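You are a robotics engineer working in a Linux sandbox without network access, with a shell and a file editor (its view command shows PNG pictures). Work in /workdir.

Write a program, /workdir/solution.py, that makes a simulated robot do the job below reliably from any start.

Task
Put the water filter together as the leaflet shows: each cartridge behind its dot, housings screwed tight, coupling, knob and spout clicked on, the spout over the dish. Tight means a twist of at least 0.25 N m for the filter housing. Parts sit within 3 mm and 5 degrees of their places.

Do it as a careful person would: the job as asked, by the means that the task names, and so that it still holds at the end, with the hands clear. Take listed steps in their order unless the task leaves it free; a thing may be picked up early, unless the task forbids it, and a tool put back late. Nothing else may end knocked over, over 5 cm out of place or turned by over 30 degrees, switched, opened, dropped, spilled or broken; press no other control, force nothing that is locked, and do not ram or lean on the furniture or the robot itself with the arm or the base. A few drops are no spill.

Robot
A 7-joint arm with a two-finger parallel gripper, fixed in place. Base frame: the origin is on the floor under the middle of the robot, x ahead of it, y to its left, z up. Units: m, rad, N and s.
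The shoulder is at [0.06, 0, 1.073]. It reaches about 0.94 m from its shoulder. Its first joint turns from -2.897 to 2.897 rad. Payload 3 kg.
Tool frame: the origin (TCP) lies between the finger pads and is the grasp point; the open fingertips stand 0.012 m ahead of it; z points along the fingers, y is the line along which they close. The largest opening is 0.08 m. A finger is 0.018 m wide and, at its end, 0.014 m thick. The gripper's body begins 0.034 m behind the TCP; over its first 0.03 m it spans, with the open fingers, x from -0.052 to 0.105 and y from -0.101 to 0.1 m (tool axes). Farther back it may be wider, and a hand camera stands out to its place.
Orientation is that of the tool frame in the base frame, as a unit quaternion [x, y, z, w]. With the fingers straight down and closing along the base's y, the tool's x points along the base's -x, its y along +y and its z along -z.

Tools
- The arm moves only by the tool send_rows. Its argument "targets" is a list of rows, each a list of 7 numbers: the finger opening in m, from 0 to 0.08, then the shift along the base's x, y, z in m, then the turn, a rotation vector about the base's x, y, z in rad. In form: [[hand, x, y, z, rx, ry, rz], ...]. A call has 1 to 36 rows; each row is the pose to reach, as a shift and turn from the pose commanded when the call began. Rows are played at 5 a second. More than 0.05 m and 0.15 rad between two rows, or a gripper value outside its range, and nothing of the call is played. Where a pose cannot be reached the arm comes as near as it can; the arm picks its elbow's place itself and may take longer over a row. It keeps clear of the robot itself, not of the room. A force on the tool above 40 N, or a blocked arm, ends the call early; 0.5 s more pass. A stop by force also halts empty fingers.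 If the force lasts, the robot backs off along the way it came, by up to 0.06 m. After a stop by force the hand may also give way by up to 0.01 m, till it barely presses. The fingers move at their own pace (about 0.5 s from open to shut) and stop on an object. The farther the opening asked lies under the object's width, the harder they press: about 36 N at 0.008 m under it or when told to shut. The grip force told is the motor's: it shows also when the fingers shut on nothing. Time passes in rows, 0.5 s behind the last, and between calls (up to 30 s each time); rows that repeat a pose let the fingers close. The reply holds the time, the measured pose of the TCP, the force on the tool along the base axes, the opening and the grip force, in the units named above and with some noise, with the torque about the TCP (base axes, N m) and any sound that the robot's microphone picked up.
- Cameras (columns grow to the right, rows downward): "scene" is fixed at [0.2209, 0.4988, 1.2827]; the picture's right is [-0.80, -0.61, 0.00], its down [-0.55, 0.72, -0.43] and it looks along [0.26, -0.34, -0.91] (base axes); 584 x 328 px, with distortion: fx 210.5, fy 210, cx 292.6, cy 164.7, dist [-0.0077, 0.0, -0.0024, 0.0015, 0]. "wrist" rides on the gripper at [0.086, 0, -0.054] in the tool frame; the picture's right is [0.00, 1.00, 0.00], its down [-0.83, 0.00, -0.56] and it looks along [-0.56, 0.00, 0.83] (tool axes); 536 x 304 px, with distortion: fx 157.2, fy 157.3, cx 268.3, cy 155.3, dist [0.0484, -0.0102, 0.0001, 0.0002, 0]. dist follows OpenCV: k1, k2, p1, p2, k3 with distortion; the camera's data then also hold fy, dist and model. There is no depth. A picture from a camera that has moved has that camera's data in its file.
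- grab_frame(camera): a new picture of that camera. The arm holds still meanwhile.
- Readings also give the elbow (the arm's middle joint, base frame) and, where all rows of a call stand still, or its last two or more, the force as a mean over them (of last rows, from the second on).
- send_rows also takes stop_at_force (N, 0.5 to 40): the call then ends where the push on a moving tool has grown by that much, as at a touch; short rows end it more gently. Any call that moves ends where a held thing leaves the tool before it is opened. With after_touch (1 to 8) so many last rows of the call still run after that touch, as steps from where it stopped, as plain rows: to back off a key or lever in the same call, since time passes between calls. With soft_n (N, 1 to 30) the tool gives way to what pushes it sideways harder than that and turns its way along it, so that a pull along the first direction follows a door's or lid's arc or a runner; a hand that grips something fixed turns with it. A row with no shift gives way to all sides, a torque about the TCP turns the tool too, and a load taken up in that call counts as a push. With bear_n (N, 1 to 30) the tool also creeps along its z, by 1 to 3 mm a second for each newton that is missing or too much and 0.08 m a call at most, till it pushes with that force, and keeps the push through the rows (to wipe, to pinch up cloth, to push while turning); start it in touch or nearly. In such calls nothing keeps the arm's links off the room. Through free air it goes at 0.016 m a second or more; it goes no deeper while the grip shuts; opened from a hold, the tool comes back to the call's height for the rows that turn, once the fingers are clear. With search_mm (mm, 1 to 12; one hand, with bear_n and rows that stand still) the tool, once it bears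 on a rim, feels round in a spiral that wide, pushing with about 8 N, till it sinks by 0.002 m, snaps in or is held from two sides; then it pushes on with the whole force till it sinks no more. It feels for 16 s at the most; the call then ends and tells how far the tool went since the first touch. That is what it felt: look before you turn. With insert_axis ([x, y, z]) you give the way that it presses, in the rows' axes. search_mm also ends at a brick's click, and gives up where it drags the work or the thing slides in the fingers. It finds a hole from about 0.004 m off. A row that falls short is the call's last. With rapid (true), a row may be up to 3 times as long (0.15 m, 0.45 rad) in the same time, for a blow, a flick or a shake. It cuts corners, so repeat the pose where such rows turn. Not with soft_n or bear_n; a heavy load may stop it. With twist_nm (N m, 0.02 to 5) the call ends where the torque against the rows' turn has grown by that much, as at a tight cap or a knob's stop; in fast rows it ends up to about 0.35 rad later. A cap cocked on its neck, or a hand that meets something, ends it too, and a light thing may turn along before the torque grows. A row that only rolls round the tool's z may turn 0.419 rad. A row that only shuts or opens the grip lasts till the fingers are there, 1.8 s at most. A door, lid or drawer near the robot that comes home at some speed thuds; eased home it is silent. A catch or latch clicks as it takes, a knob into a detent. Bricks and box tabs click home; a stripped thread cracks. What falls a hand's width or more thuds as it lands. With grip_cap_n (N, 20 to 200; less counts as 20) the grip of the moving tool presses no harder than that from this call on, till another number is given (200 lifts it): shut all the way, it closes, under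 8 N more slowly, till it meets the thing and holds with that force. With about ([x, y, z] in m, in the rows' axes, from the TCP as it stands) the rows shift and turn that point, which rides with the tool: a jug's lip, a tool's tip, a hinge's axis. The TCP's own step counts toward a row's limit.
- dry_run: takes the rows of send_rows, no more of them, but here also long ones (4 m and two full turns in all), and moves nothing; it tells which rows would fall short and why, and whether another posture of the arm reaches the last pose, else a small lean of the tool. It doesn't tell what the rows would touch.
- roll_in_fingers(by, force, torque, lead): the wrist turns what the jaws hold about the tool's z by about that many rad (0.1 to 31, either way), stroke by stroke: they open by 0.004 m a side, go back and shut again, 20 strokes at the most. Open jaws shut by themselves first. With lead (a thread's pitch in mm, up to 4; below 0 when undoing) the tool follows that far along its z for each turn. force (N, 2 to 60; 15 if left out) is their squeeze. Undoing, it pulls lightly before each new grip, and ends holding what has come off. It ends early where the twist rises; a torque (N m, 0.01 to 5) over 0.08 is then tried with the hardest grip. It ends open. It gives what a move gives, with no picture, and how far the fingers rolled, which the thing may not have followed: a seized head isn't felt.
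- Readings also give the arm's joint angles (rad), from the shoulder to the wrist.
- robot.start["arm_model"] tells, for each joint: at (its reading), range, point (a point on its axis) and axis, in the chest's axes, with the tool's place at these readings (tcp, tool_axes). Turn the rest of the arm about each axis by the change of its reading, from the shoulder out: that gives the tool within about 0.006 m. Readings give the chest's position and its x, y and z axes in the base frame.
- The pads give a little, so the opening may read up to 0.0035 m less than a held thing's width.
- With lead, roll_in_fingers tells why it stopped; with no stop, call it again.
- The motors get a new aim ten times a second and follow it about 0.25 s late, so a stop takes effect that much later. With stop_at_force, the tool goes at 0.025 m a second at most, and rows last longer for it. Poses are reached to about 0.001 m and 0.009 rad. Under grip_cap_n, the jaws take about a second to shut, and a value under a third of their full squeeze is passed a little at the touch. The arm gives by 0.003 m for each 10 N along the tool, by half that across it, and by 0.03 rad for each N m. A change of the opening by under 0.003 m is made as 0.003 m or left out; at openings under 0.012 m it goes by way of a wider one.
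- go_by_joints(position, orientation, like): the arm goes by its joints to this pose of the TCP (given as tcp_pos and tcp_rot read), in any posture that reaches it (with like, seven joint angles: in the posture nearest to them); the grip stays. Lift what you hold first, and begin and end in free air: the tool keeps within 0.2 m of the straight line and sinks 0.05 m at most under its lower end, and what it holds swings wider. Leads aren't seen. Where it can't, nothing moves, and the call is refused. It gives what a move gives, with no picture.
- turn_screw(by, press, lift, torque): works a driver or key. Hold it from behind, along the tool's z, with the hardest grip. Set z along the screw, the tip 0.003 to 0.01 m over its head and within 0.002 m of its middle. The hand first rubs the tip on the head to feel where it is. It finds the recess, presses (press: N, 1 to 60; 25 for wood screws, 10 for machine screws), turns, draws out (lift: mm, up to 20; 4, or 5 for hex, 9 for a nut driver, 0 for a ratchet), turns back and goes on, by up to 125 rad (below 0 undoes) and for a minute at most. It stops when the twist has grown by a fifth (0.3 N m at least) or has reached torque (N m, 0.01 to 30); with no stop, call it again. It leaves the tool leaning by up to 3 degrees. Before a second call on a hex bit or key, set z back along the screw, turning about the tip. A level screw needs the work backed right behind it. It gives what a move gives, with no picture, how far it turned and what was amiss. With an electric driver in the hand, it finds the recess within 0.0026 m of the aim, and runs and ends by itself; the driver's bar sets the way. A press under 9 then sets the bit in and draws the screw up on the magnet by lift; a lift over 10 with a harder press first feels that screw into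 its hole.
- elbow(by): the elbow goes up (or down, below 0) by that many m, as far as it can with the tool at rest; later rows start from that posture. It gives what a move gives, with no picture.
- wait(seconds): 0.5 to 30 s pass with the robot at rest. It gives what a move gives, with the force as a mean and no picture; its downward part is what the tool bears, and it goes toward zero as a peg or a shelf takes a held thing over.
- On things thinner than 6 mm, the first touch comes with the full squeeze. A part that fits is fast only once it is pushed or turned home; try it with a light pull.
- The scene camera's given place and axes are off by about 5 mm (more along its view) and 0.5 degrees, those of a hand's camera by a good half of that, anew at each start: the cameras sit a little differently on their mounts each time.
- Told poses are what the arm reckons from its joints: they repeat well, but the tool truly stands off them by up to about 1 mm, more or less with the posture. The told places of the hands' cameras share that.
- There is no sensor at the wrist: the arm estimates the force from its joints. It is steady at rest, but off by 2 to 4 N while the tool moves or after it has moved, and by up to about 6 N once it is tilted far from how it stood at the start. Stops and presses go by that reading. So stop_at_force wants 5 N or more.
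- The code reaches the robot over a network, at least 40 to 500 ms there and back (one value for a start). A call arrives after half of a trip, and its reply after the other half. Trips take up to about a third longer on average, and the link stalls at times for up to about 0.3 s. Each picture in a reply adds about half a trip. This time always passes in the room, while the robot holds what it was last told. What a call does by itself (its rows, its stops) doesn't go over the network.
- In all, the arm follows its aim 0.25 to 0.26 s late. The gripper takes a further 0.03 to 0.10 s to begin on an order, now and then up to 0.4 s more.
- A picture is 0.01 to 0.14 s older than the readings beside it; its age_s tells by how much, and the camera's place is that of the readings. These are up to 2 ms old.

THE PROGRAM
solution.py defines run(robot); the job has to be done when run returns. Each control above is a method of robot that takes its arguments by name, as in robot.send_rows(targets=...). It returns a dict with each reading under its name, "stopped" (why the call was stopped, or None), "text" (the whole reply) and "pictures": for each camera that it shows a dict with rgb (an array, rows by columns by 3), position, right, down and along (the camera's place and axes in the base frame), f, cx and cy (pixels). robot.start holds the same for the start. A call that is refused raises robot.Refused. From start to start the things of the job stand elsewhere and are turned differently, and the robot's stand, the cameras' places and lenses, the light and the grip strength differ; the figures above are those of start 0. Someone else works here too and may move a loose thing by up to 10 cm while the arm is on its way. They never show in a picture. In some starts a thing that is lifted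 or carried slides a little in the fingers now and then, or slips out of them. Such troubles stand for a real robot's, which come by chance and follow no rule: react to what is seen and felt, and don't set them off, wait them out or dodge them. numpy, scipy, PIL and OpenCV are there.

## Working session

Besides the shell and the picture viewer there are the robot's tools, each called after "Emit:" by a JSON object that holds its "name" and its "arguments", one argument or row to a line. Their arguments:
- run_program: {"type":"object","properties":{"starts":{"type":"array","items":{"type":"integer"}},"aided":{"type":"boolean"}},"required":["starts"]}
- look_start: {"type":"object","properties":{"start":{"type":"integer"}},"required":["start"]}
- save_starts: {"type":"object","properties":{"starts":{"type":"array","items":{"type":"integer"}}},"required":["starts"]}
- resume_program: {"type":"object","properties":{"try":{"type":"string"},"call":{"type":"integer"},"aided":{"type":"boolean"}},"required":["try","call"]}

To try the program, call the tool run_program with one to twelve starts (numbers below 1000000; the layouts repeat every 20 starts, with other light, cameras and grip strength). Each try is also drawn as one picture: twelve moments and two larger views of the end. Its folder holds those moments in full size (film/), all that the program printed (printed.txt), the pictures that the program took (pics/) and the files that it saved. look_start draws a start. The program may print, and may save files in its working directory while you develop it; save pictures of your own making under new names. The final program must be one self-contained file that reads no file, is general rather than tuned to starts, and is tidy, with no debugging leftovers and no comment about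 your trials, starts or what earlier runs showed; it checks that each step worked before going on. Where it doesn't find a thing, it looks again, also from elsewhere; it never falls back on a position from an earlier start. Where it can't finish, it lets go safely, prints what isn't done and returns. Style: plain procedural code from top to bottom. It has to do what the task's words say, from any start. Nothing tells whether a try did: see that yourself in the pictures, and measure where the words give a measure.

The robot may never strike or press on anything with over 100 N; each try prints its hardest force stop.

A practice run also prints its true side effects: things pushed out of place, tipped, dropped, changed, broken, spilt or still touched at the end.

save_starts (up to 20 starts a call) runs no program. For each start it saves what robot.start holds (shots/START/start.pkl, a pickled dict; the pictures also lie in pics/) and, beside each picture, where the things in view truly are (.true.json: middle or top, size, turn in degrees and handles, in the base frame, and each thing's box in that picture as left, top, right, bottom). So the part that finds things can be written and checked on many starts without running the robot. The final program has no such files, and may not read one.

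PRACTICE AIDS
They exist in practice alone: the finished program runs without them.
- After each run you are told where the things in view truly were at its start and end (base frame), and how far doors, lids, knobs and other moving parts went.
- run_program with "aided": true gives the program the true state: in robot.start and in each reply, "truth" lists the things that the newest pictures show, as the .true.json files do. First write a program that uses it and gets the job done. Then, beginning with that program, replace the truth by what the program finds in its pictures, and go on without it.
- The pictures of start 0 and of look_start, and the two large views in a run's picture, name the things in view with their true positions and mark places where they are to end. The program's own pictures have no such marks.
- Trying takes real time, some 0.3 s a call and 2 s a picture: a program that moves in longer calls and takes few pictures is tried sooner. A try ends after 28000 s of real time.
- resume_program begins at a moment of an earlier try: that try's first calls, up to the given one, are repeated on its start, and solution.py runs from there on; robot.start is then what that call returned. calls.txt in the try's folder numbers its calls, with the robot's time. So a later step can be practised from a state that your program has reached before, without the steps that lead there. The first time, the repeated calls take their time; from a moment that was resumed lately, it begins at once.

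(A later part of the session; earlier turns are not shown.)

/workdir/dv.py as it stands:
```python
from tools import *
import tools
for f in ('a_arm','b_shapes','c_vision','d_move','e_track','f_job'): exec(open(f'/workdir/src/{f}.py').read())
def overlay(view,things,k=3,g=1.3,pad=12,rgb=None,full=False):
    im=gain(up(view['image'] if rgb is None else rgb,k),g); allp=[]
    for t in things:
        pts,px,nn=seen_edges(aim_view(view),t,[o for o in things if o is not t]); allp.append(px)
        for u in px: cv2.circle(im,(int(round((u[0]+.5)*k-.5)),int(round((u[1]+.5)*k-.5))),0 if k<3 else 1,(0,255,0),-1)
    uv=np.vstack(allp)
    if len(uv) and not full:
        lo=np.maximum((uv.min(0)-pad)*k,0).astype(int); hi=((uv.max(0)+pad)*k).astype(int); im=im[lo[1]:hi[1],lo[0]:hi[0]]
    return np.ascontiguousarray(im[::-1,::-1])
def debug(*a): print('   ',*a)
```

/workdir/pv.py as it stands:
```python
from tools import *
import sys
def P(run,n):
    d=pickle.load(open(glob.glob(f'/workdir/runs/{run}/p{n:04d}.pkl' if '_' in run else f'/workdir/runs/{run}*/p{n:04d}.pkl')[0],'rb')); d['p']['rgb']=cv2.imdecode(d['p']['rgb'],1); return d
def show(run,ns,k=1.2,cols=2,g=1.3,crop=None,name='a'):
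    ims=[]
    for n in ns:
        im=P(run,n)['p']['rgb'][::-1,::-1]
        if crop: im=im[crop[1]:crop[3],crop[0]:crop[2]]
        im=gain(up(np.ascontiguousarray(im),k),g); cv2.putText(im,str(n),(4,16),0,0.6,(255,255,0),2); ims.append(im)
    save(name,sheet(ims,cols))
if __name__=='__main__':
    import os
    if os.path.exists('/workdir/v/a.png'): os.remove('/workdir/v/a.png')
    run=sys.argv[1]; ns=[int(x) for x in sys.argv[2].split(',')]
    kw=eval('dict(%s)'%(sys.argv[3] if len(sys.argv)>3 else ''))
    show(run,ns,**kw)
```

```bash
cd /workdir && cat src/c_vision.py; cat sm.sh rs.sh lg.sh ed.py
```

```text
# ---------------------------------------------------------------- pictures

CAMERA = {"error": np.zeros(6)}


def learn_camera(start):
    """Where the hand camera is said to sit on the tool."""
    picture = start["pictures"]["wrist"]
    CAMERA["at"] = (picture["position"] - ARM["tcp"]) @ ARM["tool"]
    CAMERA["axes"] = ARM["tool"].T @ np.array([picture["right"], picture["down"], picture["along"]]).T
    CAMERA["error"] = np.zeros(6)


def make_view(picture, opening):
    told = Rotation.from_matrix(np.array([picture["right"], picture["down"], picture["along"]]).T).as_matrix()
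    tool = told @ CAMERA["axes"].T
    image = cv2.GaussianBlur(picture["rgb"].astype(np.float32), (0, 0), 0.7)
    view = {"image": image, "told": told, "told at": np.array(picture["position"]), "opening": opening,
            "tool": tool, "tcp": picture["position"] - tool @ CAMERA["at"],
            "focal": np.array([picture["f"], picture.get("fy", picture["f"])]),
            "middle": np.array([picture["cx"], picture["cy"]]), "dist": np.array(picture.get("dist", np.zeros(5))),
            "slopes": slopes(image), "crisp": slopes(image - 0.9 * cv2.GaussianBlur(image, (0, 0), 3.0)),
            "level": image.mean(2) + 25, "tints": tints(image)}
    return aim_view(view)


def slopes(image):
    return [cv2.Sobel(image, cv2.CV_32F, *way, ksize=3, scale=0.125) for way in ((1, 0), (0, 1))]


def tints(image):
    """How much each pixel is of each colour, from 0 to 1; brightness is taken against that of the whole picture."""
    red, green, blue = np.log(image + 8).transpose(2, 0, 1)
    light = (red + green + blue) / 3
    light -= np.median(light[:len(light) * 2 // 3])
    levels = {"blue": np.minimum(blue - red - 0.35, 2 * (blue - green - 0.12)) / 0.3,
              "teal": np.minimum(green - red - 0.3, 2 * (green - blue + 0.2)) / 0.3,
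              "red": (red - green - 0.5) / 0.3, "grey": (0.6 - np.abs(red - blue - 0.05)) / 0.25,
              "bluer": (blue - red - cv2.GaussianBlur(blue - red, (0, 0), 18) - 0.12) / 0.25,
              "holes": (cv2.morphologyEx(light, cv2.MORPH_BLACKHAT, np.ones((9, 9))) - 0.05) / 0.2,
              "orange": (red - blue - 0.7) / 0.4, "black": (-0.2 - light) / 0.4,
              "white": (light - 0.05) / 0.3, "dark": (0.3 - light) / 0.4}
    return {name: np.clip(level, 0.0, 1.0) for name, level in levels.items()}


def aim_view(view):
    view["eye"] = view["told at"] + view["told"] @ CAMERA["error"][:3]
    view["axes"] = view["told"] @ turn(CAMERA["error"][3:])
    return view


def project(view, points):
    """Pixels of the points; far outside the picture for those that aren't in front of the camera."""
    local = (points - view["eye"]) @ view["axes"]
    depth = np.maximum(local[..., 2], 1e-6)
    x, y = np.clip(local[..., 0] / depth, -1.9, 1.9), np.clip(local[..., 1] / depth, -1.3, 1.3)
    k1, k2, p1, p2, k3 = view["dist"]
    r2 = x * x + y * y
    gain = 1 + r2 * (k1 + r2 * (k2 + r2 * k3))
    bent = np.stack([x * gain + 2 * p1 * x * y + p2 * (r2 + 2 * x * x), y * gain + p1 * (r2 + 2 * y * y) + 2 * p2 * x * y], -1)
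    return np.where(((np.abs(x) < 1.9) & (np.abs(y) < 1.3) & (depth > 0.02))[..., None],
                    bent * view["focal"] + view["middle"], -1000.0)


def in_picture(view, pixels, border=3):
    height, width = view["image"].shape[:2]
    return ((pixels > border) & (pixels < [width - 1 - border, height - 1 - border])).all(-1)


def sample(image, pixels):
    flat = pixels.reshape(-1, 2).astype(np.float32)
    padded = np.resize(flat, (-(-len(flat) // 512), 512, 2))
    values = cv2.remap(image, padded, None, cv2.INTER_LINEAR, borderMode=cv2.BORDER_REPLICATE)
    return values.reshape(-1, *image.shape[2:])[:len(flat)].reshape(pixels.shape[:-1] + image.shape[2:])


def behind_fingers(view, points):
    """Which points the fingers hide; they are grown by the uncertainty of the camera's place."""
    half = view["opening"] / 2
    boxes = np.array([[[-0.012, half - 0.002, -0.014], [0.012, half + 0.017, 0.014]],
                      [[-0.013, half + 0.002, -0.024], [0.013, half + 0.025, -0.008]],
                      [[-0.014, half - 0.002, -0.04], [0.014, half + 0.03, -0.022]],
                      [[-0.034, -0.11, -0.1], [0.034, 0.11, -0.032]]])
    mirrored = boxes[:3] * [1, -1, 1]
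    mirrored[:, :, 1] = mirrored[:, ::-1, 1]
    start = (points - view["tcp"]) @ view["tool"]
    return through_boxes(start, (view["eye"] - points) @ view["tool"], np.vstack([boxes, mirrored]))


def seen_edges(view, thing, others):
    """The thing's edge points that show in the view, their pixels and the edges' normals in the picture."""
    points, ways = outline(thing, view["eye"])
    pixels = project(view, points)
    show = ~covered(points, view["eye"], thing, -0.3)
    show[show] = unhidden(view, points[show], others)
    points, pixels = points[show], pixels[show]
    run = unit(project(view, points + 1e-4 * ways[show]) - pixels)
    return points, pixels, np.stack([-run[:, 1], run[:, 0]], 1)


def edge_strength(view, pixels, normals):
    """Contrast across the edges at these pixels, from 0 to 1."""
    right, down = (sample(slope, pixels) for slope in view["crisp"])
    across = np.linalg.norm(right * normals[:, :1] + down * normals[:, 1:], axis=-1)
    along = np.linalg.norm(right * normals[:, 1:] - down * normals[:, :1], axis=-1)
    contrast = np.maximum(across - along, 0.0) / sample(view["level"], pixels)
    return contrast / (contrast + 0.03)


def nearest_edges(view, pixels, normals, reach):
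    """How far along its normal each pixel lies from an edge in the picture, and that edge's weight."""
    steps = np.arange(-reach - 0.25, reach + 0.3, 0.25)
    spots = pixels[:, None] + steps[:, None] * normals[:, None]
    across = sum(sample(view["slopes"][i], spots) * normals[:, None, i:i + 1] for i in (0, 1))
    slope = cv2.GaussianBlur(np.linalg.norm(across, axis=2), (5, 1), 1.0, borderType=cv2.BORDER_REPLICATE)
    peaks = (slope[:, 1:-1] >= slope[:, :-2]) & (slope[:, 1:-1] > slope[:, 2:])
    merit = slope[:, 1:-1] * peaks * np.exp(-(steps[1:-1] / reach) ** 2)
    best, rows = merit.argmax(1) + 1, np.arange(len(pixels))
    before, peak, after = slope[rows, best - 1], slope[rows, best], slope[rows, best + 1]
    offset = steps[best] + 0.125 * np.clip((before - after) / np.minimum(before - 2 * peak + after, -1e-6), -1, 1)
    contrast = peak / sample(view["level"], pixels)
    return offset, (merit.max(1) > 0) * np.clip((contrast - 0.02) / 0.1, 0.0, 1.0)


def pixel_rates(view, points, pixels, normals):
    """Pixels along the normals for each metre that the points move along x, y and z."""
    return np.stack([((project(view, points + 1e-4 * way) - pixels) * normals).sum(1) / 1e-4 for way in np.eye(3)], 1)


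def fit_thing(views, thing, others, moves, pivot=None, reaches=(3.0, 2.0, 1.5, 1.25), calibrate=False):
    """Move the thing till its edges lie on those in the views.

    Each column of moves is a shift and a turn about pivot that is as likely as the others. With calibrate,
    the camera's place on the hand is fitted too. Returns the thing and the share of its edges that were found."""
    thing = dict(thing)
    pivot = np.zeros(3) if pivot is None else (pivot - thing["pos"]) @ thing["rot"]
    count = moves.shape[1]
    spread = np.array([0.005, 0.005, 0.005, 0.01, 0.01, 0.01]) * calibrate
    gone = np.r_[np.zeros(count), calibrate * CAMERA["error"] / np.maximum(spread, 1e-9)]
    share = 0.0
    for reach in reaches:
        rates, offsets, weights = [], [], []
        centre = place_in(thing, pivot)
        for view in views:
            points, pixels, normals = seen_edges(aim_view(view), thing, others)
            if len(points) < 8:
                continue
            rate = pixel_rates(view, points, pixels, normals)
            own = np.hstack([rate, np.cross(points - centre, rate)]) @ moves
            camera = -np.hstack([rate @ view["told"], np.cross(points - view["eye"], rate) @ view["told"]]) * spread
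            offset, weight = nearest_edges(view, pixels, normals, reach)
            rates.append(np.hstack([own, camera]))
            offsets.append(offset)
            weights.append(weight)
        if not rates:
            return thing, 0.0
        rates, offsets, weights = np.vstack(rates), np.concatenate(offsets), np.concatenate(weights)
        step = np.zeros(count + 6)
        for _ in range(5):
            trust = weights / (1 + ((offsets - rates @ step) / (0.35 * reach)) ** 2) ** 1.5
            step = np.linalg.solve(rates.T @ (rates * trust[:, None]) + np.eye(count + 6), rates.T @ (trust * offsets) - gone)
        gone += step
        twist = moves @ step[:count]
        thing["rot"] = turn(twist[3:]) @ thing["rot"]
        thing["pos"] = centre + twist[:3] - thing["rot"] @ pivot
        CAMERA["error"] = CAMERA["error"] + step[count:] * spread
        share = float(((np.abs(offsets - rates @ step) < 0.7) & (weights > 0.1)).mean())
    return thing, share


def unhidden(view, points, others):
    show = in_picture(view, project(view, points)) & ~behind_fingers(view, points)
    for other in others:
        if show.any():
            show[show] = ~covered(points[show], view["eye"], other, 1.0)
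    return show


def shift_scores(views, thing, others, shifts):
    """For each small shift of the thing, how well its edges and its colour agree with the views."""
    edges, count, colour, spots = np.zeros(len(shifts)), 0, np.zeros(len(shifts)), 0
    tint, paint = paint_of(thing)
    for view in views:
        points, pixels, normals = seen_edges(view, thing, others)
        if len(points) >= 8:
            every = slice(None, None, 1 + len(points) // 110)
            moved = project(view, points[every] + shifts[:, None])
            edges += (edge_strength(view, moved, normals[every]) * in_picture(view, moved)).sum(1)
            count += len(points[every])
            shown = paint[unhidden(view, paint, others)]
            if len(shown):
                colour += sample(view["tints"][tint], project(view, shown + shifts[:, None])).sum(1)
                spots += len(shown)
    return edges / (count + 5) * (0.3 + 0.7 * (colour + 0.5) / (spots + 1))


def square(reach, step):
    line = np.arange(-round(reach / step), round(reach / step) + 1) * step
    x, y = np.meshgrid(line, line)
    return np.c_[x.ravel(), y.ravel(), np.zeros(x.size)]


def freedom(shift=(0, 0, 0), spin=(0, 0, 0), axes=np.eye(3)):
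    """Columns for fit_thing, from the likely shifts along the axes and turns about them."""
    both = np.kron(np.eye(2), axes) * np.r_[shift, spin]
    return both[:, np.r_[shift, spin] > 0]


STANDING = freedom((0.01, 0.01, 0))
TURNING = freedom((0.01, 0.01, 0), (0, 0, 0.05))
LEANING = freedom((0.005, 0.005, 0), (0.04, 0.04, 0.1))


def likeness(views, thing, others):
    return float(shift_scores(views, thing, others, np.zeros((1, 3)))[0])


def locate(views, thing, others, reach=0.008):
    """Find a standing thing that is within reach of where it is thought to be; also gives its likeness there."""
    shifts = square(reach, reach / 8)
    thing = dict(thing, pos=thing["pos"] + shifts[shift_scores(views, thing, others, shifts).argmax()])
    moves = STANDING if thing["kind"] in PAINT and thing["kind"] not in ("base", "spout") and tilt_of(thing) < 1 else TURNING
    if thing["kind"] == "spout" and len(views) > 1:
        moves = LEANING
    thing, _ = fit_thing(views, thing, others, moves)
    return thing, likeness(views, thing, others)


# ---------------------------------------------------------------- finding things from afar

MAP_STEP = 0.004
MAP = square(0.8, MAP_STEP).reshape(401, 401, 3) + [0.3, 0.2, TABLE]


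def find_marks(views, name, yaws):
    """The place of a tray or of the base, by its colours on a map of the table; also gives how well they agree."""
    level, marks = MARKS[name]
    spots = MAP + level * MM * UP
    sums, total = {tint: 0.0 for tint, _ in marks}, 1e-3
    for view in views:
        distance = np.linalg.norm(spots - view["eye"], axis=2)
        pixels = project(view, spots)
        weight = in_picture(view, pixels) & (distance < 0.85)
        weight[weight] = ~behind_fingers(view, spots[weight])
        weight = weight / distance ** 4
        total = total + weight
        for tint in sums:
            sums[tint] = sums[tint] + weight * sample(view["tints"][tint], pixels)
    maps = {tint: np.pad(cv2.GaussianBlur((sums[tint] / total).astype(np.float32), (0, 0), 0.6), 50) for tint in sums}
    if "red" in maps:
        maps["red"] = np.minimum(3 * maps["red"], 1.0)
    best = (-1.0, None)
    for yaw in yaws:
        score = np.zeros(MAP.shape[:2], np.float32)
        for tint, points in marks:
            cells = np.round(points * MM @ turn(UP * yaw).T / MAP_STEP).astype(int) + 50
            score += np.sqrt(sum(maps[tint][y:y + len(MAP), x:x + len(MAP)] for x, y, _ in cells) / len(cells)) / len(marks)
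        if score.max() > best[0]:
            best = (float(score.max()), make_thing(name, MAP[np.unravel_index(score.argmax(), score.shape)], turn(UP * yaw)))
    return best[1], best[0]


def find_leaflet(views, base):
    """The leaflet behind the base: the sloping plane on which the views show the same print."""
    across, height = np.meshgrid(np.arange(-0.45, 0.451, 0.006), np.arange(0.02, 0.2, 0.006))
    sheet = np.stack([0.58 * height, across, height], 2)
    greys = [cv2.GaussianBlur(np.log(view["image"].mean(2) + 8), (0, 0), 0.8) for view in views]
    best = (0.0, None)
    for yaw in np.radians(np.arange(-39, 40, 3)):
        for back in np.arange(0.04, 0.3, 0.008):
            plane = make_thing("leaflet", place_in(base, np.array([back, 0, 0])), base["rot"] @ turn(UP * yaw))
            spots = place_in(plane, sheet)
            prints = []
            for view, grey in zip(views, greys):
                pixels = project(view, spots)
                patch = sample(grey, pixels)
                detail = patch - cv2.blur(patch, (7, 7))
                prints.append(in_picture(view, pixels) * detail / np.sqrt(cv2.blur(detail ** 2, (9, 9)) + 0.003))
            alike = (sum(prints) ** 2 - sum(one ** 2 for one in prints)).mean(0)
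            window = np.convolve(alike, np.ones(68) / 68, "same")
            if window.max() > best[0]:
                best = (float(window.max()), dict(plane, pos=place_in(plane, np.array([0, across[0, window.argmax()], 0]))))
    return best[1], best[0]


def search(views, thing, others, reach):
    """Look for a standing thing within reach of where it was; gives the best match and its likeness."""
    tile = square(0.024, 0.003)
    found = []
    for middle in square(reach, 0.051):
        there = dict(thing, pos=thing["pos"] + middle)
        scores = shift_scores(views, there, nearby(others, there, views), tile)
        for other in others:
            scores *= np.linalg.norm((there["pos"] + tile - other["pos"])[:, :2], axis=1) > 0.02
        found.append((scores.max(), dict(there, pos=there["pos"] + tile[scores.argmax()])))
    found.sort(key=lambda match: -match[0])
    return max((locate(views, match, others, 0.004) for _, match in found[:5]), key=lambda match: match[1])


def nearby(others, thing, views):
    """Those of the others that may hide the thing in one of the views."""
    eyes = np.array([view["eye"] for view in views])
    spots = np.tile(thing["pos"], (len(eyes), 1))
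    return [other for other in others
            if segment_distance(other["pos"][None] * [1, 1, 0], spots * [1, 1, 0], eyes * [1, 1, 0] + 1e-6).min()
            < {"base": 0.25, "spout": 0.18}.get(other["kind"], 0.1)]
#!/bin/bash
# summary of a run's log: debug lines only
f=$(ls -d runs/$1*)/log.txt
awk -v from="$2" 'BEGIN{on=(from=="")} index($0,"===== " from){on=1} on' $f | grep -v '^#.*' | grep -Ev "^    (${X:-part|travel|plan}) " | sed 's/^    //' | tr '\n' ';' | sed 's/=====/\n==/g' | cut -c1-${W:-900}; echo
#!/bin/bash
# recovery summary
grep -E "=====|FAR|NEAR|FOUND|SET DOWN|letting|TROUBLE|SEARCHED|passed its" runs/$1/log.txt | sed -E 's/^ +//; s/the fingers met something on the way to the/MET/; s/\(the readings.*//; s/(\.[0-9]{3})[0-9]/\1/g; s/0\././g; s/, /,/g; s/ T\[[^]]*\]//; s/\| stops so far.*//' | tr '\n' ';' | sed 's/=====/\n==/g' | cut -c1-${W:-520}; echo
#!/bin/bash
# usage: lg.sh run from to
f=$(ls -d runs/$1*)/log.txt
sed -n "${2:-1},${3:-9999}p" $f | sed -E 's/ \| stops so far[^|]*//; s/ q stops so far.*//; s/ q mean force: \[[^]]*\]//; s/ T\[[^]]*\]//; s/send_ //; s/the commanded pose is now the measured one//; s/\(the readings are from after the stop\)//' | grep -v ' look$' | cut -c1-${W:-210}
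def sub(f,a,b):
    f='/workdir/src/'+f.replace('.py','')+'.py'; s=open(f).read(); assert s.count(a)==1,(f,a,s.count(a)); open(f,'w').write(s.replace(a,b))
def between(f,a,b,new):
    f='/workdir/src/'+f.replace('.py','')+'.py'; s=open(f).read(); i=s.index(a); j=s.index(b,i+1) if b else len(s); open(f,'w').write(s[:i]+new+s[j:])
```

```bash
cd /workdir && ls runs | tail -12; grep -n "isn't on its seat" -B14 runs/032_start2/log.txt | cut -c1-200 | tail -40; cat rt.py; cat cv.py ov.py | head -80
```

```text
031_start0
031_start14
031_start15
031_start2
032_start0
032_start1
032_start14
032_start16
032_start2
032_start4
032_start5
032_start6
1484-    held [0.1, -0.0, 0.1] [0.0, 0.001, -0.0] 0.76 0.35 0.37 T[-0.7,0.1,-0.7]0
1485-    base [-0.1, -0.3] 0 0.61
1486-    miss [-0.7, 0.1, -21.3] [0.004, 0.004, -0.0]
1487-#769 send_  t1755 p[0.5871, 0.2344, 0.8445] F[-1.1, 2.1, 1.3] T[-0.24, 0.1, 0.04] w0.035 q stops so far: 1, the hardest at 40 N
1488-#770 send_  t1756 p[0.5875, 0.234, 0.8421] F[-0.9, 0.9, 0.6] T[-0.11, 0.15, 0.05] w0.035 q stops so far: 1, the hardest at 40 N
1489-#771 send_ {'stop_at_force': 10} t1759 p[0.5882, 0.2345, 0.8232] F[-0.9, 2.1, 1.0] T[-0.25, 0.08, 0.02] w0.035 q stops so far: 1, the hardest at 40 N | stopped in row 10: the force on the tool ch
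1490-    gap -0.3081
1491-#772 send_  t1761 p[0.5882, 0.2345, 0.8232] F[-1.0, 2.0, 0.5] T[-0.23, 0.07, 0.02] w0.0399 q mean force: [-1.01, 2.01, 0.5] | stops so far: 1, the hardest at 40 N
1492-#773 send_  t1762 p[0.5882, 0.2346, 0.8253] F[-0.8, 2.0, -0.1] T[-0.21, 0.07, -0.07] w0.0399 q stops so far: 1, the hardest at 40 N
1493-#774 send_  t1764 p[0.5882, 0.2347, 0.8253] F[-0.8, 2.0, -0.1] T[-0.23, 0.07, -0.07] w0.0561 q mean force: [-0.77, 1.97, -0.14] | stops so far: 1, the hardest at 40 N
1494-#775 send_  t1767 p[0.5883, 0.2345, 0.8739] F[-0.6, 3.0, 0.5] T[-0.32, 0.16, -0.13] w0.0561 q mean force: [-0.64, 2.99, 0.57] | stops so far: 1, the hardest at 40 N
1495-#776 look
1496-    base [0.3, 0.0] 0.04 0.52
1497-    over seat sediment [-0.0, 0.3, 0.4] 0 0.33
1498:    TROUBLE the sediment isn't on its seat
from dv import *
import sys
def debug(*a): pass
def world(s):
    WORLD.clear(); FITTED.clear(); HAND.update(held=None,plan=None)
    st=load(s); learn_arm(st); learn_camera(st); T=truth(s)
    g=lambda n:[t for t in T if t['name']==n]
    b=g('water filter base')[0]; R=turn(UP*math.radians(b['yaw']+90))
    if R[0,0]<0: R=R@turn(UP*math.pi)
    WORLD['base']=make_thing('base',np.r_[b['centre'][:2],TABLE]+R@[0.0325,0.013,0],R)
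    def tray(name,opts):
        for n,l in opts:
            if g(n):
                t=g(n); y=math.radians(t[0]['yaw']); y=(y-yaw_of(WORLD['base'])+math.pi/4)%(math.pi/2)-math.pi/4+yaw_of(WORLD['base']); r=turn(UP*y)
                if len(t) in (1,3) and (len(t)==3)==(n in('filter housing','housing seal','cartridge cap')):
                    WORLD[name]=make_thing(name,np.r_[np.mean([u['centre'][:2] for u in t],0),TABLE]-r@np.array(l)*MM,r); lay_out(name); return
        raise Exception(name)
    tray('big tray',[('filter housing',(75,0,0)),('housing seal',(-85,0,0))])
    tray('small tray',[('drip dish',(-15,60,0)),('inlet coupling',(63,75,0)),('drip grille',(-15,-60,0)),('cartridge cap',(-91,0,0))])
    WORLD['leaflet']=make_thing('leaflet',place_in(WORLD['base'],np.array([0.11,0,0])),R)
    return st
def steps():
    st=[("dish", SEAT), ("knob", STEM), ("coupling", NIPPLE), ("grille", SEAT + 0.014 * UP)]
    st+=[(f"seal {i + 1}", neck) for i, neck in enumerate(NECKS)]+[(n,NECKS[i]) for i,n in enumerate(CARTRIDGES)]
    st+=[(f"cap {i + 1}", neck + 0.092 * UP) for i, neck in enumerate(NECKS)]+[(f"housing {i + 1}", neck + 0.0035 * UP) for i, neck in enumerate(NECKS[::-1])]
    return st+[("spout", SOCKET)]
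def one(s):
    try: st=world(s)
    except Exception as e: return f'{s} no world {e}'
    import os
    WORLD['spout']['rot']=turn(UP*float(os.environ.get('SP',0)))@WORLD['spout']['rot']
    a,b=WORLD['big tray']['pos'],WORLD['small tray']['pos']; back=unit(np.cross(a-b,UP)); mid=(a+b)/2
    q=postures(np.array([b+0.26*UP]),tool_down(bearing_of(b))[None])[0]; q=q[posture_cost(q,cloud_without()).argmin()]
    o=[]; worst=(-1,''); n=0
    def go(plan,tag):
        nonlocal q,worst,n
        sts,c=route(q,plan['joints'],cloud_without(),HAND['held']); n+=len(sts)
        path=np.vstack([np.linspace(x,y,15) for x,y in zip([q]+sts,sts)]); P_,A,tcp,_=chain(path)
        pts=np.stack([P_[:,5],P_[:,5]+0.08*A[:,5],P_[:,6],P_[:,3]],1); bk=np.where(pts[:,:,2]+0.055>1.32,(pts-mid)@back+0.055,-1).max()
        if bk>worst[0]: worst=(float(round(bk,2)),tag)
        if c>0.6 or plan['cost']>3 or len(sts)>3 or abs(plan['final'][4])>1 or tcp[:,2].max()>1.16: o.append(f"{tag}:p{plan['cost']:.1f} r{c:.1f} n{len(sts)} ln{-math.asin(plan["rot"][2,0]):.1f} q5 {plan['final'][4]:.1f} z{tcp[:,2].max():.2f}")
        q=plan['joints']
    for name,local in steps():
        if os.environ.get('SMALL') and name not in LAYOUT['small tray']:
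            th=WORLD[name]; WORLD[name]=make_thing(th['kind'],place_in(WORLD['base'],local),WORLD['base']['rot']); continue
        p=plan_take(WORLD[name],others_than(name)); go(p,'t-'+name)
        th=WORLD.pop(name); HAND['held']=dict(make_thing(th['kind'],(th['pos']-p['goal'])@p['rot'],p['rot'].T@th['rot']),name=name)
        top=np.r_[p['top'][:2],clear_height(p['rot'][None],HAND['held'])[0]]; q=solve_joints(q[None],top[None],p['rot'][None],15)[0][0]
        p=plan_put(local,cloud_without()); go(p,'p-'+name)
        HAND['held']=None; WORLD[name]=make_thing(th['kind'],place_in(WORLD['base'],local),WORLD['base']['rot']); FITTED[name]=local
        top=np.r_[p['top'][:2],clear_height(p['rot'][None],None)[0]]; q=solve_joints(q[None],top[None],p['rot'][None],15)[0][0]
    return f"{s} base{(WORLD['base']['pos']-mid)@back:.2f} legs{n} back{worst} "+'; '.join(o)
def safe(s):
    try: return one(s)
    except Trouble as e: return f'{s} {e} '+str([np.round(WORLD[n]['pos'][:2],2) for n in ('base','big tray','small tray')])+str(list(FITTED)[-1:])
if __name__=='__main__':
    from multiprocessing import Pool
    for r in Pool(2).imap(safe,[int(x) for x in sys.argv[1:]] or range(20)): print(r,flush=True)
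from ov import *
def spot(v,p,half,size=300,g=1.6):
    c=project(aim_view(v),p); h=half*v['focal'][0]/((p-v['eye'])@v['axes'])[2]; k=size/(2*h)
    M=np.array([[-k,0,size/2+k*c[0]],[0,-k,size/2+k*c[1]]])
    return gain(cv2.warpAffine(v['rgb'],M,(size,size),flags=cv2.INTER_CUBIC),g)
def after(run,word,k=0,nth=0):
    """number of the look before (k=0) or k looks after the nth log line with word"""
    L=open(glob.glob(f'/workdir/runs/{run}/log.txt')[0]).read().split('\n'); i=[j for j,l in enumerate(L) if word in l][nth]
    ns=[(j,int(l.split()[0][1:])) for j,l in enumerate(L) if l.endswith(' look')]
    return ns[max(a for a,(j,n) in enumerate(ns) if j<i)+k][1]
def setw(d): WORLD.clear(); WORLD.update(d['world']); FITTED.clear(); FITTED.update(d['fitted']); HAND['held']=d['held']
def tru(d,word,p=None): return [(t['centre'],t['tilt']) for t in d['truth'] or [] if word in t['name'] and (p is None or np.linalg.norm((t['centre']-p)[:2])<0.04)]
from dv import *
from pv import P
import os
def V(run,n):
    d=P(run,n); CAMERA['at']=d['at']; CAMERA['axes']=d['axes']; CAMERA['error']=d['err']
    v=make_view(d['p'],d['width']); v['rgb']=d['p']['rgb']; return v,d
def crop(v,things,size=320,pad=8,g=1.3,dots=True):
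    allp=[seen_edges(aim_view(v),t,[o for o in things if o is not t])[1] for t in things]
    uv=allp[0] if len(allp[0]) else np.array([[0,0],[535,303.]])
    c=(uv.min(0)+uv.max(0))/2; h=np.ptp(uv,axis=0).max()/2+pad; k=size/(2*h)
    M=np.array([[-k,0,size/2+k*c[0]],[0,-k,size/2+k*c[1]]])
    im=gain(cv2.warpAffine(v.get('rgb',v['image']),M,(size,size),flags=cv2.INTER_CUBIC),g)
    if dots:
        for u in np.vstack(allp): cv2.circle(im,tuple(np.round((M[:,:2]@u+M[:,2])*16).astype(int).tolist()),14,(0,255,0),-1,cv2.LINE_AA,4)
    return im
def label(im,t): cv2.putText(im,str(t),(3,13),0,0.45,(255,255,0),1,cv2.LINE_AA); return im
def out(ims,cols):
    if os.path.exists('/workdir/v/a.png'): os.remove('/workdir/v/a.png')
    save('a',sheet(ims,cols))
def nums(run): return [int(f[-8:-4]) for f in sorted(glob.glob(f'/workdir/runs/{run}'+('' if '_' in run else '*')+'/p[0-9]*.pkl'))]
def VS(run,sl=slice(None)): return [V(run,n)[0] for n in nums(run)[sl]]
```

```bash
cd /workdir && grep -h "over seat" runs/029*/log.txt runs/03*/log.txt | awk '{k=$3; s=$NF; a[k]=a[k]" "s} END{for(k in a) print k, a[k]}'; grep -h "^    part" runs/029*/log.txt runs/03*/log.txt | awk '{k=$2; s=$NF; n[k]++; if(s<0.42) a[k]=a[k]" "s} END{for(k in n) print k, n[k], a[k]}' | cut -c1-400; grep -h "SEARCHED" runs/029*/log.txt runs/03*/log.txt | cut -c5-80 | sed 's/SEARCHED//' | tr '\n' ';' | cut -c1-3000
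```

```text
sediment  0.43 0.47 0.39 0.43 0.46 0.4 0.43 0.33
cap  0.65 0.6 0.68 0.7 0.71 0.63 0.71 0.62 0.61 0.65 0.67 0.7 0.68 0.62 0.64 0.7 0.67 0.71 0.72 0.7 0.66
ceramic  0.51 0.49 0.44 0.55 0.55 0.55 0.37 0.42 0.42
dish  0.56 0.64 0.57 0.56 0.6 0.64 0.59 0.61 0.52 0.55 0.62
grille  0.53 0.55 0.51 0.56 0.57 0.61 0.48 0.56 0.5 0.57
carbon  0.57 0.4 0.5 0.39
coupling  0.69 0.68 0.73 0.65 0.7 0.72 0.7 0.7
knob  0.65 0.67 0.64 0.64 0.68 0.7 0.71 0.66 0.66
seal  0.74 0.73 0.71 0.71 0.74 0.71 0.72 0.7 0.09 0.73 0.7 0.66 0.7 0.61 0.7 0.66 0.7 0.67 0.7 0.68 0.75 0.69 0.72 0.7 0.74 0.7 0.68 0.71 0.71 0.71 0.72 0.75 0.65 0.73 0.7 0.73 0.73 0.72 0.56 0.73 0.7 0.74 0.7 0.72 0.7 0.68 0.71 0.7 0.74 0.7 0.14 0.71 0.69 0.71 0.69 0.71 0.69 0.72 0.7 0.69 0.67 0.71 0.73 0.72 0.69 0.74 0.7 0.71 0.74 0.73 0.71 0.71 0.74 0.71
sediment 172  0.35 0.32 0.41 0.41 0.1 0.17 0.21 0.09 0.12 0.39 0.4
cap 472  0.03 0.37 0.03 0.11 0.06
dish 130  0.38 0.38 0.41 0.37 0.38 0.37 0.38 0.15 0.1 0.1 0.13 0.07 0.41 0.39 0.38 0.38 0.4 0.37 0.34
ceramic 212  0.33 0.32 0.37 0.41 0.35
grille 193  0.29 0.28 0.41 0.28 0.24 0.41 0.27 0.29 0.29 0.25 0.38 0.35 0.22 0.31 0.15 0.2 0.24 0.38 0.17 0.36 0.41 0.33 0.41 0.39 0.2 0.32 0.26 0.32 0.31 0.35 0.29 0.31 0.24 0.23 0.3 0.39 0.34 0.27 0.25 0.28 0.29 0.35 0.24 0.31 0.31 0.19 0.3 0.17 0.36 0.37 0.35 0.33 0.38 0.23 0.39 0.18 0.16 0.22 0.37 0.41 0.17 0.15 0.35 0.38 0.32 0.34 0.39 0.37 0.3 0.4 0.39 0.36 0.38 0.38 0.37 0.31 0.35 0.3 0.22 
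spout 246  0.4 0.34 0.35 0.37 0.28 0.41 0.28 0.29 0.38 0.32 0.34 0.32 0.38 0.2 0.19 0.35 0.31 0.36 0.36 0.41 0.38 0.39 0.41 0.39 0.4 0.36 0.36 0.36 0.37 0.37 0.37 0.25 0.38
coupling 183  0.34
knob 141  0.21 0.31 0.33 0.33 0.33 0.36 0.36 0.36 0.38 0.35 0.38
carbon 192  0.4 0.05 0.32 0.4 0.39
seal 420  0.41 0 0 0 0 0 0 0 0 0.39 0.06 0.05 0.06 0.09 0.06 0.07 0.06 0.1 0.07 0 0 0 0 0 0 0 0 0 0 0 0 0 0 0 0 0.37 0.03 0.08 0.38 0.33 0.37 0.31 0.36 0.31 0.36 0.18 0.32 0.39 0.17 0.21 0.35 0.21 0.4 0.41 0.27 0.41 0.38 0.36 0.37 0.36 0.38 0.35
housing 529  0.28 0.28 0.3 0.4 0.4 0.34 0.41 0.39 0.28 0.39 0.41 0.38 0.41 0.4 0.28 0.3 0.38 0.4 0.04 0.05 0.05 0.03 0.05 0.06 0.04 0.28 0.38 0.38 0.11 0.41 0.41 0.29 0.24 0.35 0.41 0.27 0.4 0.31 0.31 0.24 0.4 0.35 0.4 0.38 0.27 0.35 0.41 0.39 0.4 0.4 0.35 0.41 0.4 0.33 0.39 0.28 0.41 0.39 0.36 0.38 0.4 0.4 0.37 0.39 0.41 0.39 0.4 0.41 0.4 0.37 0.4 0.38 0.31 0.31 0.35 0.38 0.4
 housing 3 [-0.7, -1.0, 0.0] 0.28; housing 1 [-23.9, 35.9, 0.0] 0.22; housing 1 [-1.1, 0.3, 0.0] 0.3; sediment [-1.4, 0.2, 0.0] 0.35; seal 2 [13.0, 79.0, 0.0] 0; seal 2 [-107.0, -135.9, 0.0] 0; seal 2 [50.0, 125.1, 0.0] 0.12; seal 2 [13.0, 79.0, 0.0] 0; seal 2 [13.0, 79.0, 0.0] 0; seal 2 [-76.1, -76.7, 0.0] 0.05; seal 2 [34.2, 115.5, 0.0] 0; seal 2 [13.0, 79.0, 0.0] 0; grille [-81.3, -45.0, -8.0] 0.31; grille [81.6, 43.6, 8.0] 0.52; grille [-6.4, -1.1, 0.0] 0.2; spout [-4.4, 7.8, 0.0] 0.37; grille [-80.9, -40.3, -8.0] 0.24; spout [-0.2, -0.5, 0.0] 0.35; cap 1 [94.2, 4.5, 0.0] 0.53; spout [1.2, -2.4, 0.0] 0.37; housing 1 [0.0, -0.7, 0.0] 0.28; spout [-4.8, 4.8, 0.0] 0.26; grille [-86.8, -33.5, -8.0] 0.27; seal 2 [1.3, -0.7, 0.0] 0.39; ceramic [-0.1, 0.7, 0.0] 0.33; sediment [-1.1, 1.4, 0.0] 0.32; housing 3 [-0.1, -0.4, 0.0] 0.28; housing 1 [22.1, -108.5, -4.0] 0.35; housing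 3 [7.2, 70.9, -4.0] 0.17; housing 3 [-128.2, 80.8, -4.0] 0.16; housing 3 [-113.2, -88.7, 0.0] 0.08; housing 3 [93.0, -121.9, -4.0] 0.15; housing 3 [-40.6, 125.3, -4.0] 0.16; housing 3 [16.3, 117.2, -4.0] 0.17; housing 3 [92.6, -117.2, -4.0] 0.17; seal 2 [25.8, -16.8, -8.0] 0.35; seal 2 [24.6, -17.4, -8.0] 0.39; seal 2 [26.4, -18.0, -8.0] 0.29; seal 2 [25.3, -18.5, -8.0] 0.21; seal 2 [25.8, -17.1, -8.0] 0.37; seal 2 [24.7, -17.3, -8.0] 0.37; seal 2 [25.9, -18.2, -8.0] 0.3; seal 2 [24.9, -16.5, -8.0] 0.21; housing 3 [-19.1, -29.4, 0.0] 0.31; spout [-1.1, -0.1, 0.0] 0.28; spout [0.2, -0.6, 0.0] 0.29; spout [-4.2, -1.8, 0.0] 0.35; spout [-2.8, -3.2, 0.0] 0.33; spout [-6.7, 3.2, 0.0] 0.34; spout [-4.5, 0.2, 0.0] 0.32; spout [-97.9, 79.1, -5.0] 0.28; spout [-115.1, 95.0, -5.0] 0.31; spout [-3.2, -0.8, 0.0] 0.35; spout [1.7, -4.6, 0.0] 0.31; spout [-0.6, 4.3, 0.0] 0.35; spout [-4.2, -1.1, 0.0] 0.34; grille [112.8, 63.5, -8.0] 0.17; seal 3 [-136.8, -0.3, 0.0] 0.51; seal 3 [15.3, -85.6, 0.0] 0.06; seal 3 [-24.5, -2.0, 0.0] 0; seal 3 [-35.6, -87.0, 0.0] 0.1; seal 3 [-80.6, -48.3, 0.0] 0; seal 3 [-84.7, -49.0, 0.0] 0; seal 3 [-84.9, -47.7, 0.0] 0; seal 3 [14.9, -83.0, 0.0] 0; seal 3 [13.0, -75.1, 0.0] 0; housing 1 [-13.5, 6.7, 0.0] 0.45; seal 3 [77.5, -24.7, 0.0] 0; seal 3 [-73.2, 28.3, 0.0] 0; seal 3 [22.0, -38.0, 0.0] 0; seal 3 [-58.4, 19.1, 0.0] 0; seal 3 [66.9, -33.9, 0.0] 0; seal 3 [-49.1, 10.5, 0.0] 0; seal 3 [-22.8, -10.6, 0.0] 0; seal 3 [16.0, -29.0, 0.0] 0; cap 1 [-10.8, 8.5, -13.5] 0.46; knob [-4.1, -11.4, -15.4] 0.27; grille [-83.5, -22.3, -8.0] 0.31; knob [-1.7, -12.3, -15.4] 0.31; knob [-1.8, -12.6, -15.4] 0.32; grille [85.1, 22.8, 8.0] 0.38; knob [4.4, 3.9, -15.4] 0.26; spout [1.2, -2.4, 0.0] 0.38; housing 3 [-1.0, -1.1, 0.0] 0.29; housing 1 [104.1, -34.0, -4.0] 0.27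; ceramic [2.3, -10.0, -16.4] 0.43; knob [1.5, 6.9, -17.5] 0.35; grille [-6.4, -4.1, 0.0] 0.23; grille [-80.6, -39.3, -8.0] 0.26; knob [1.3, -3.1, -13.3] 0.35; coupling [-6.2, -14.4, 0.0] 0.65; grille [-80.4, -32.9, -8.0] 0.13; knob [1.7, -3.3, -13.3] 0.35; grille [-80.4, -38.9, -8.0] 0.25; knob [4.1, -4.5, -13.3
```

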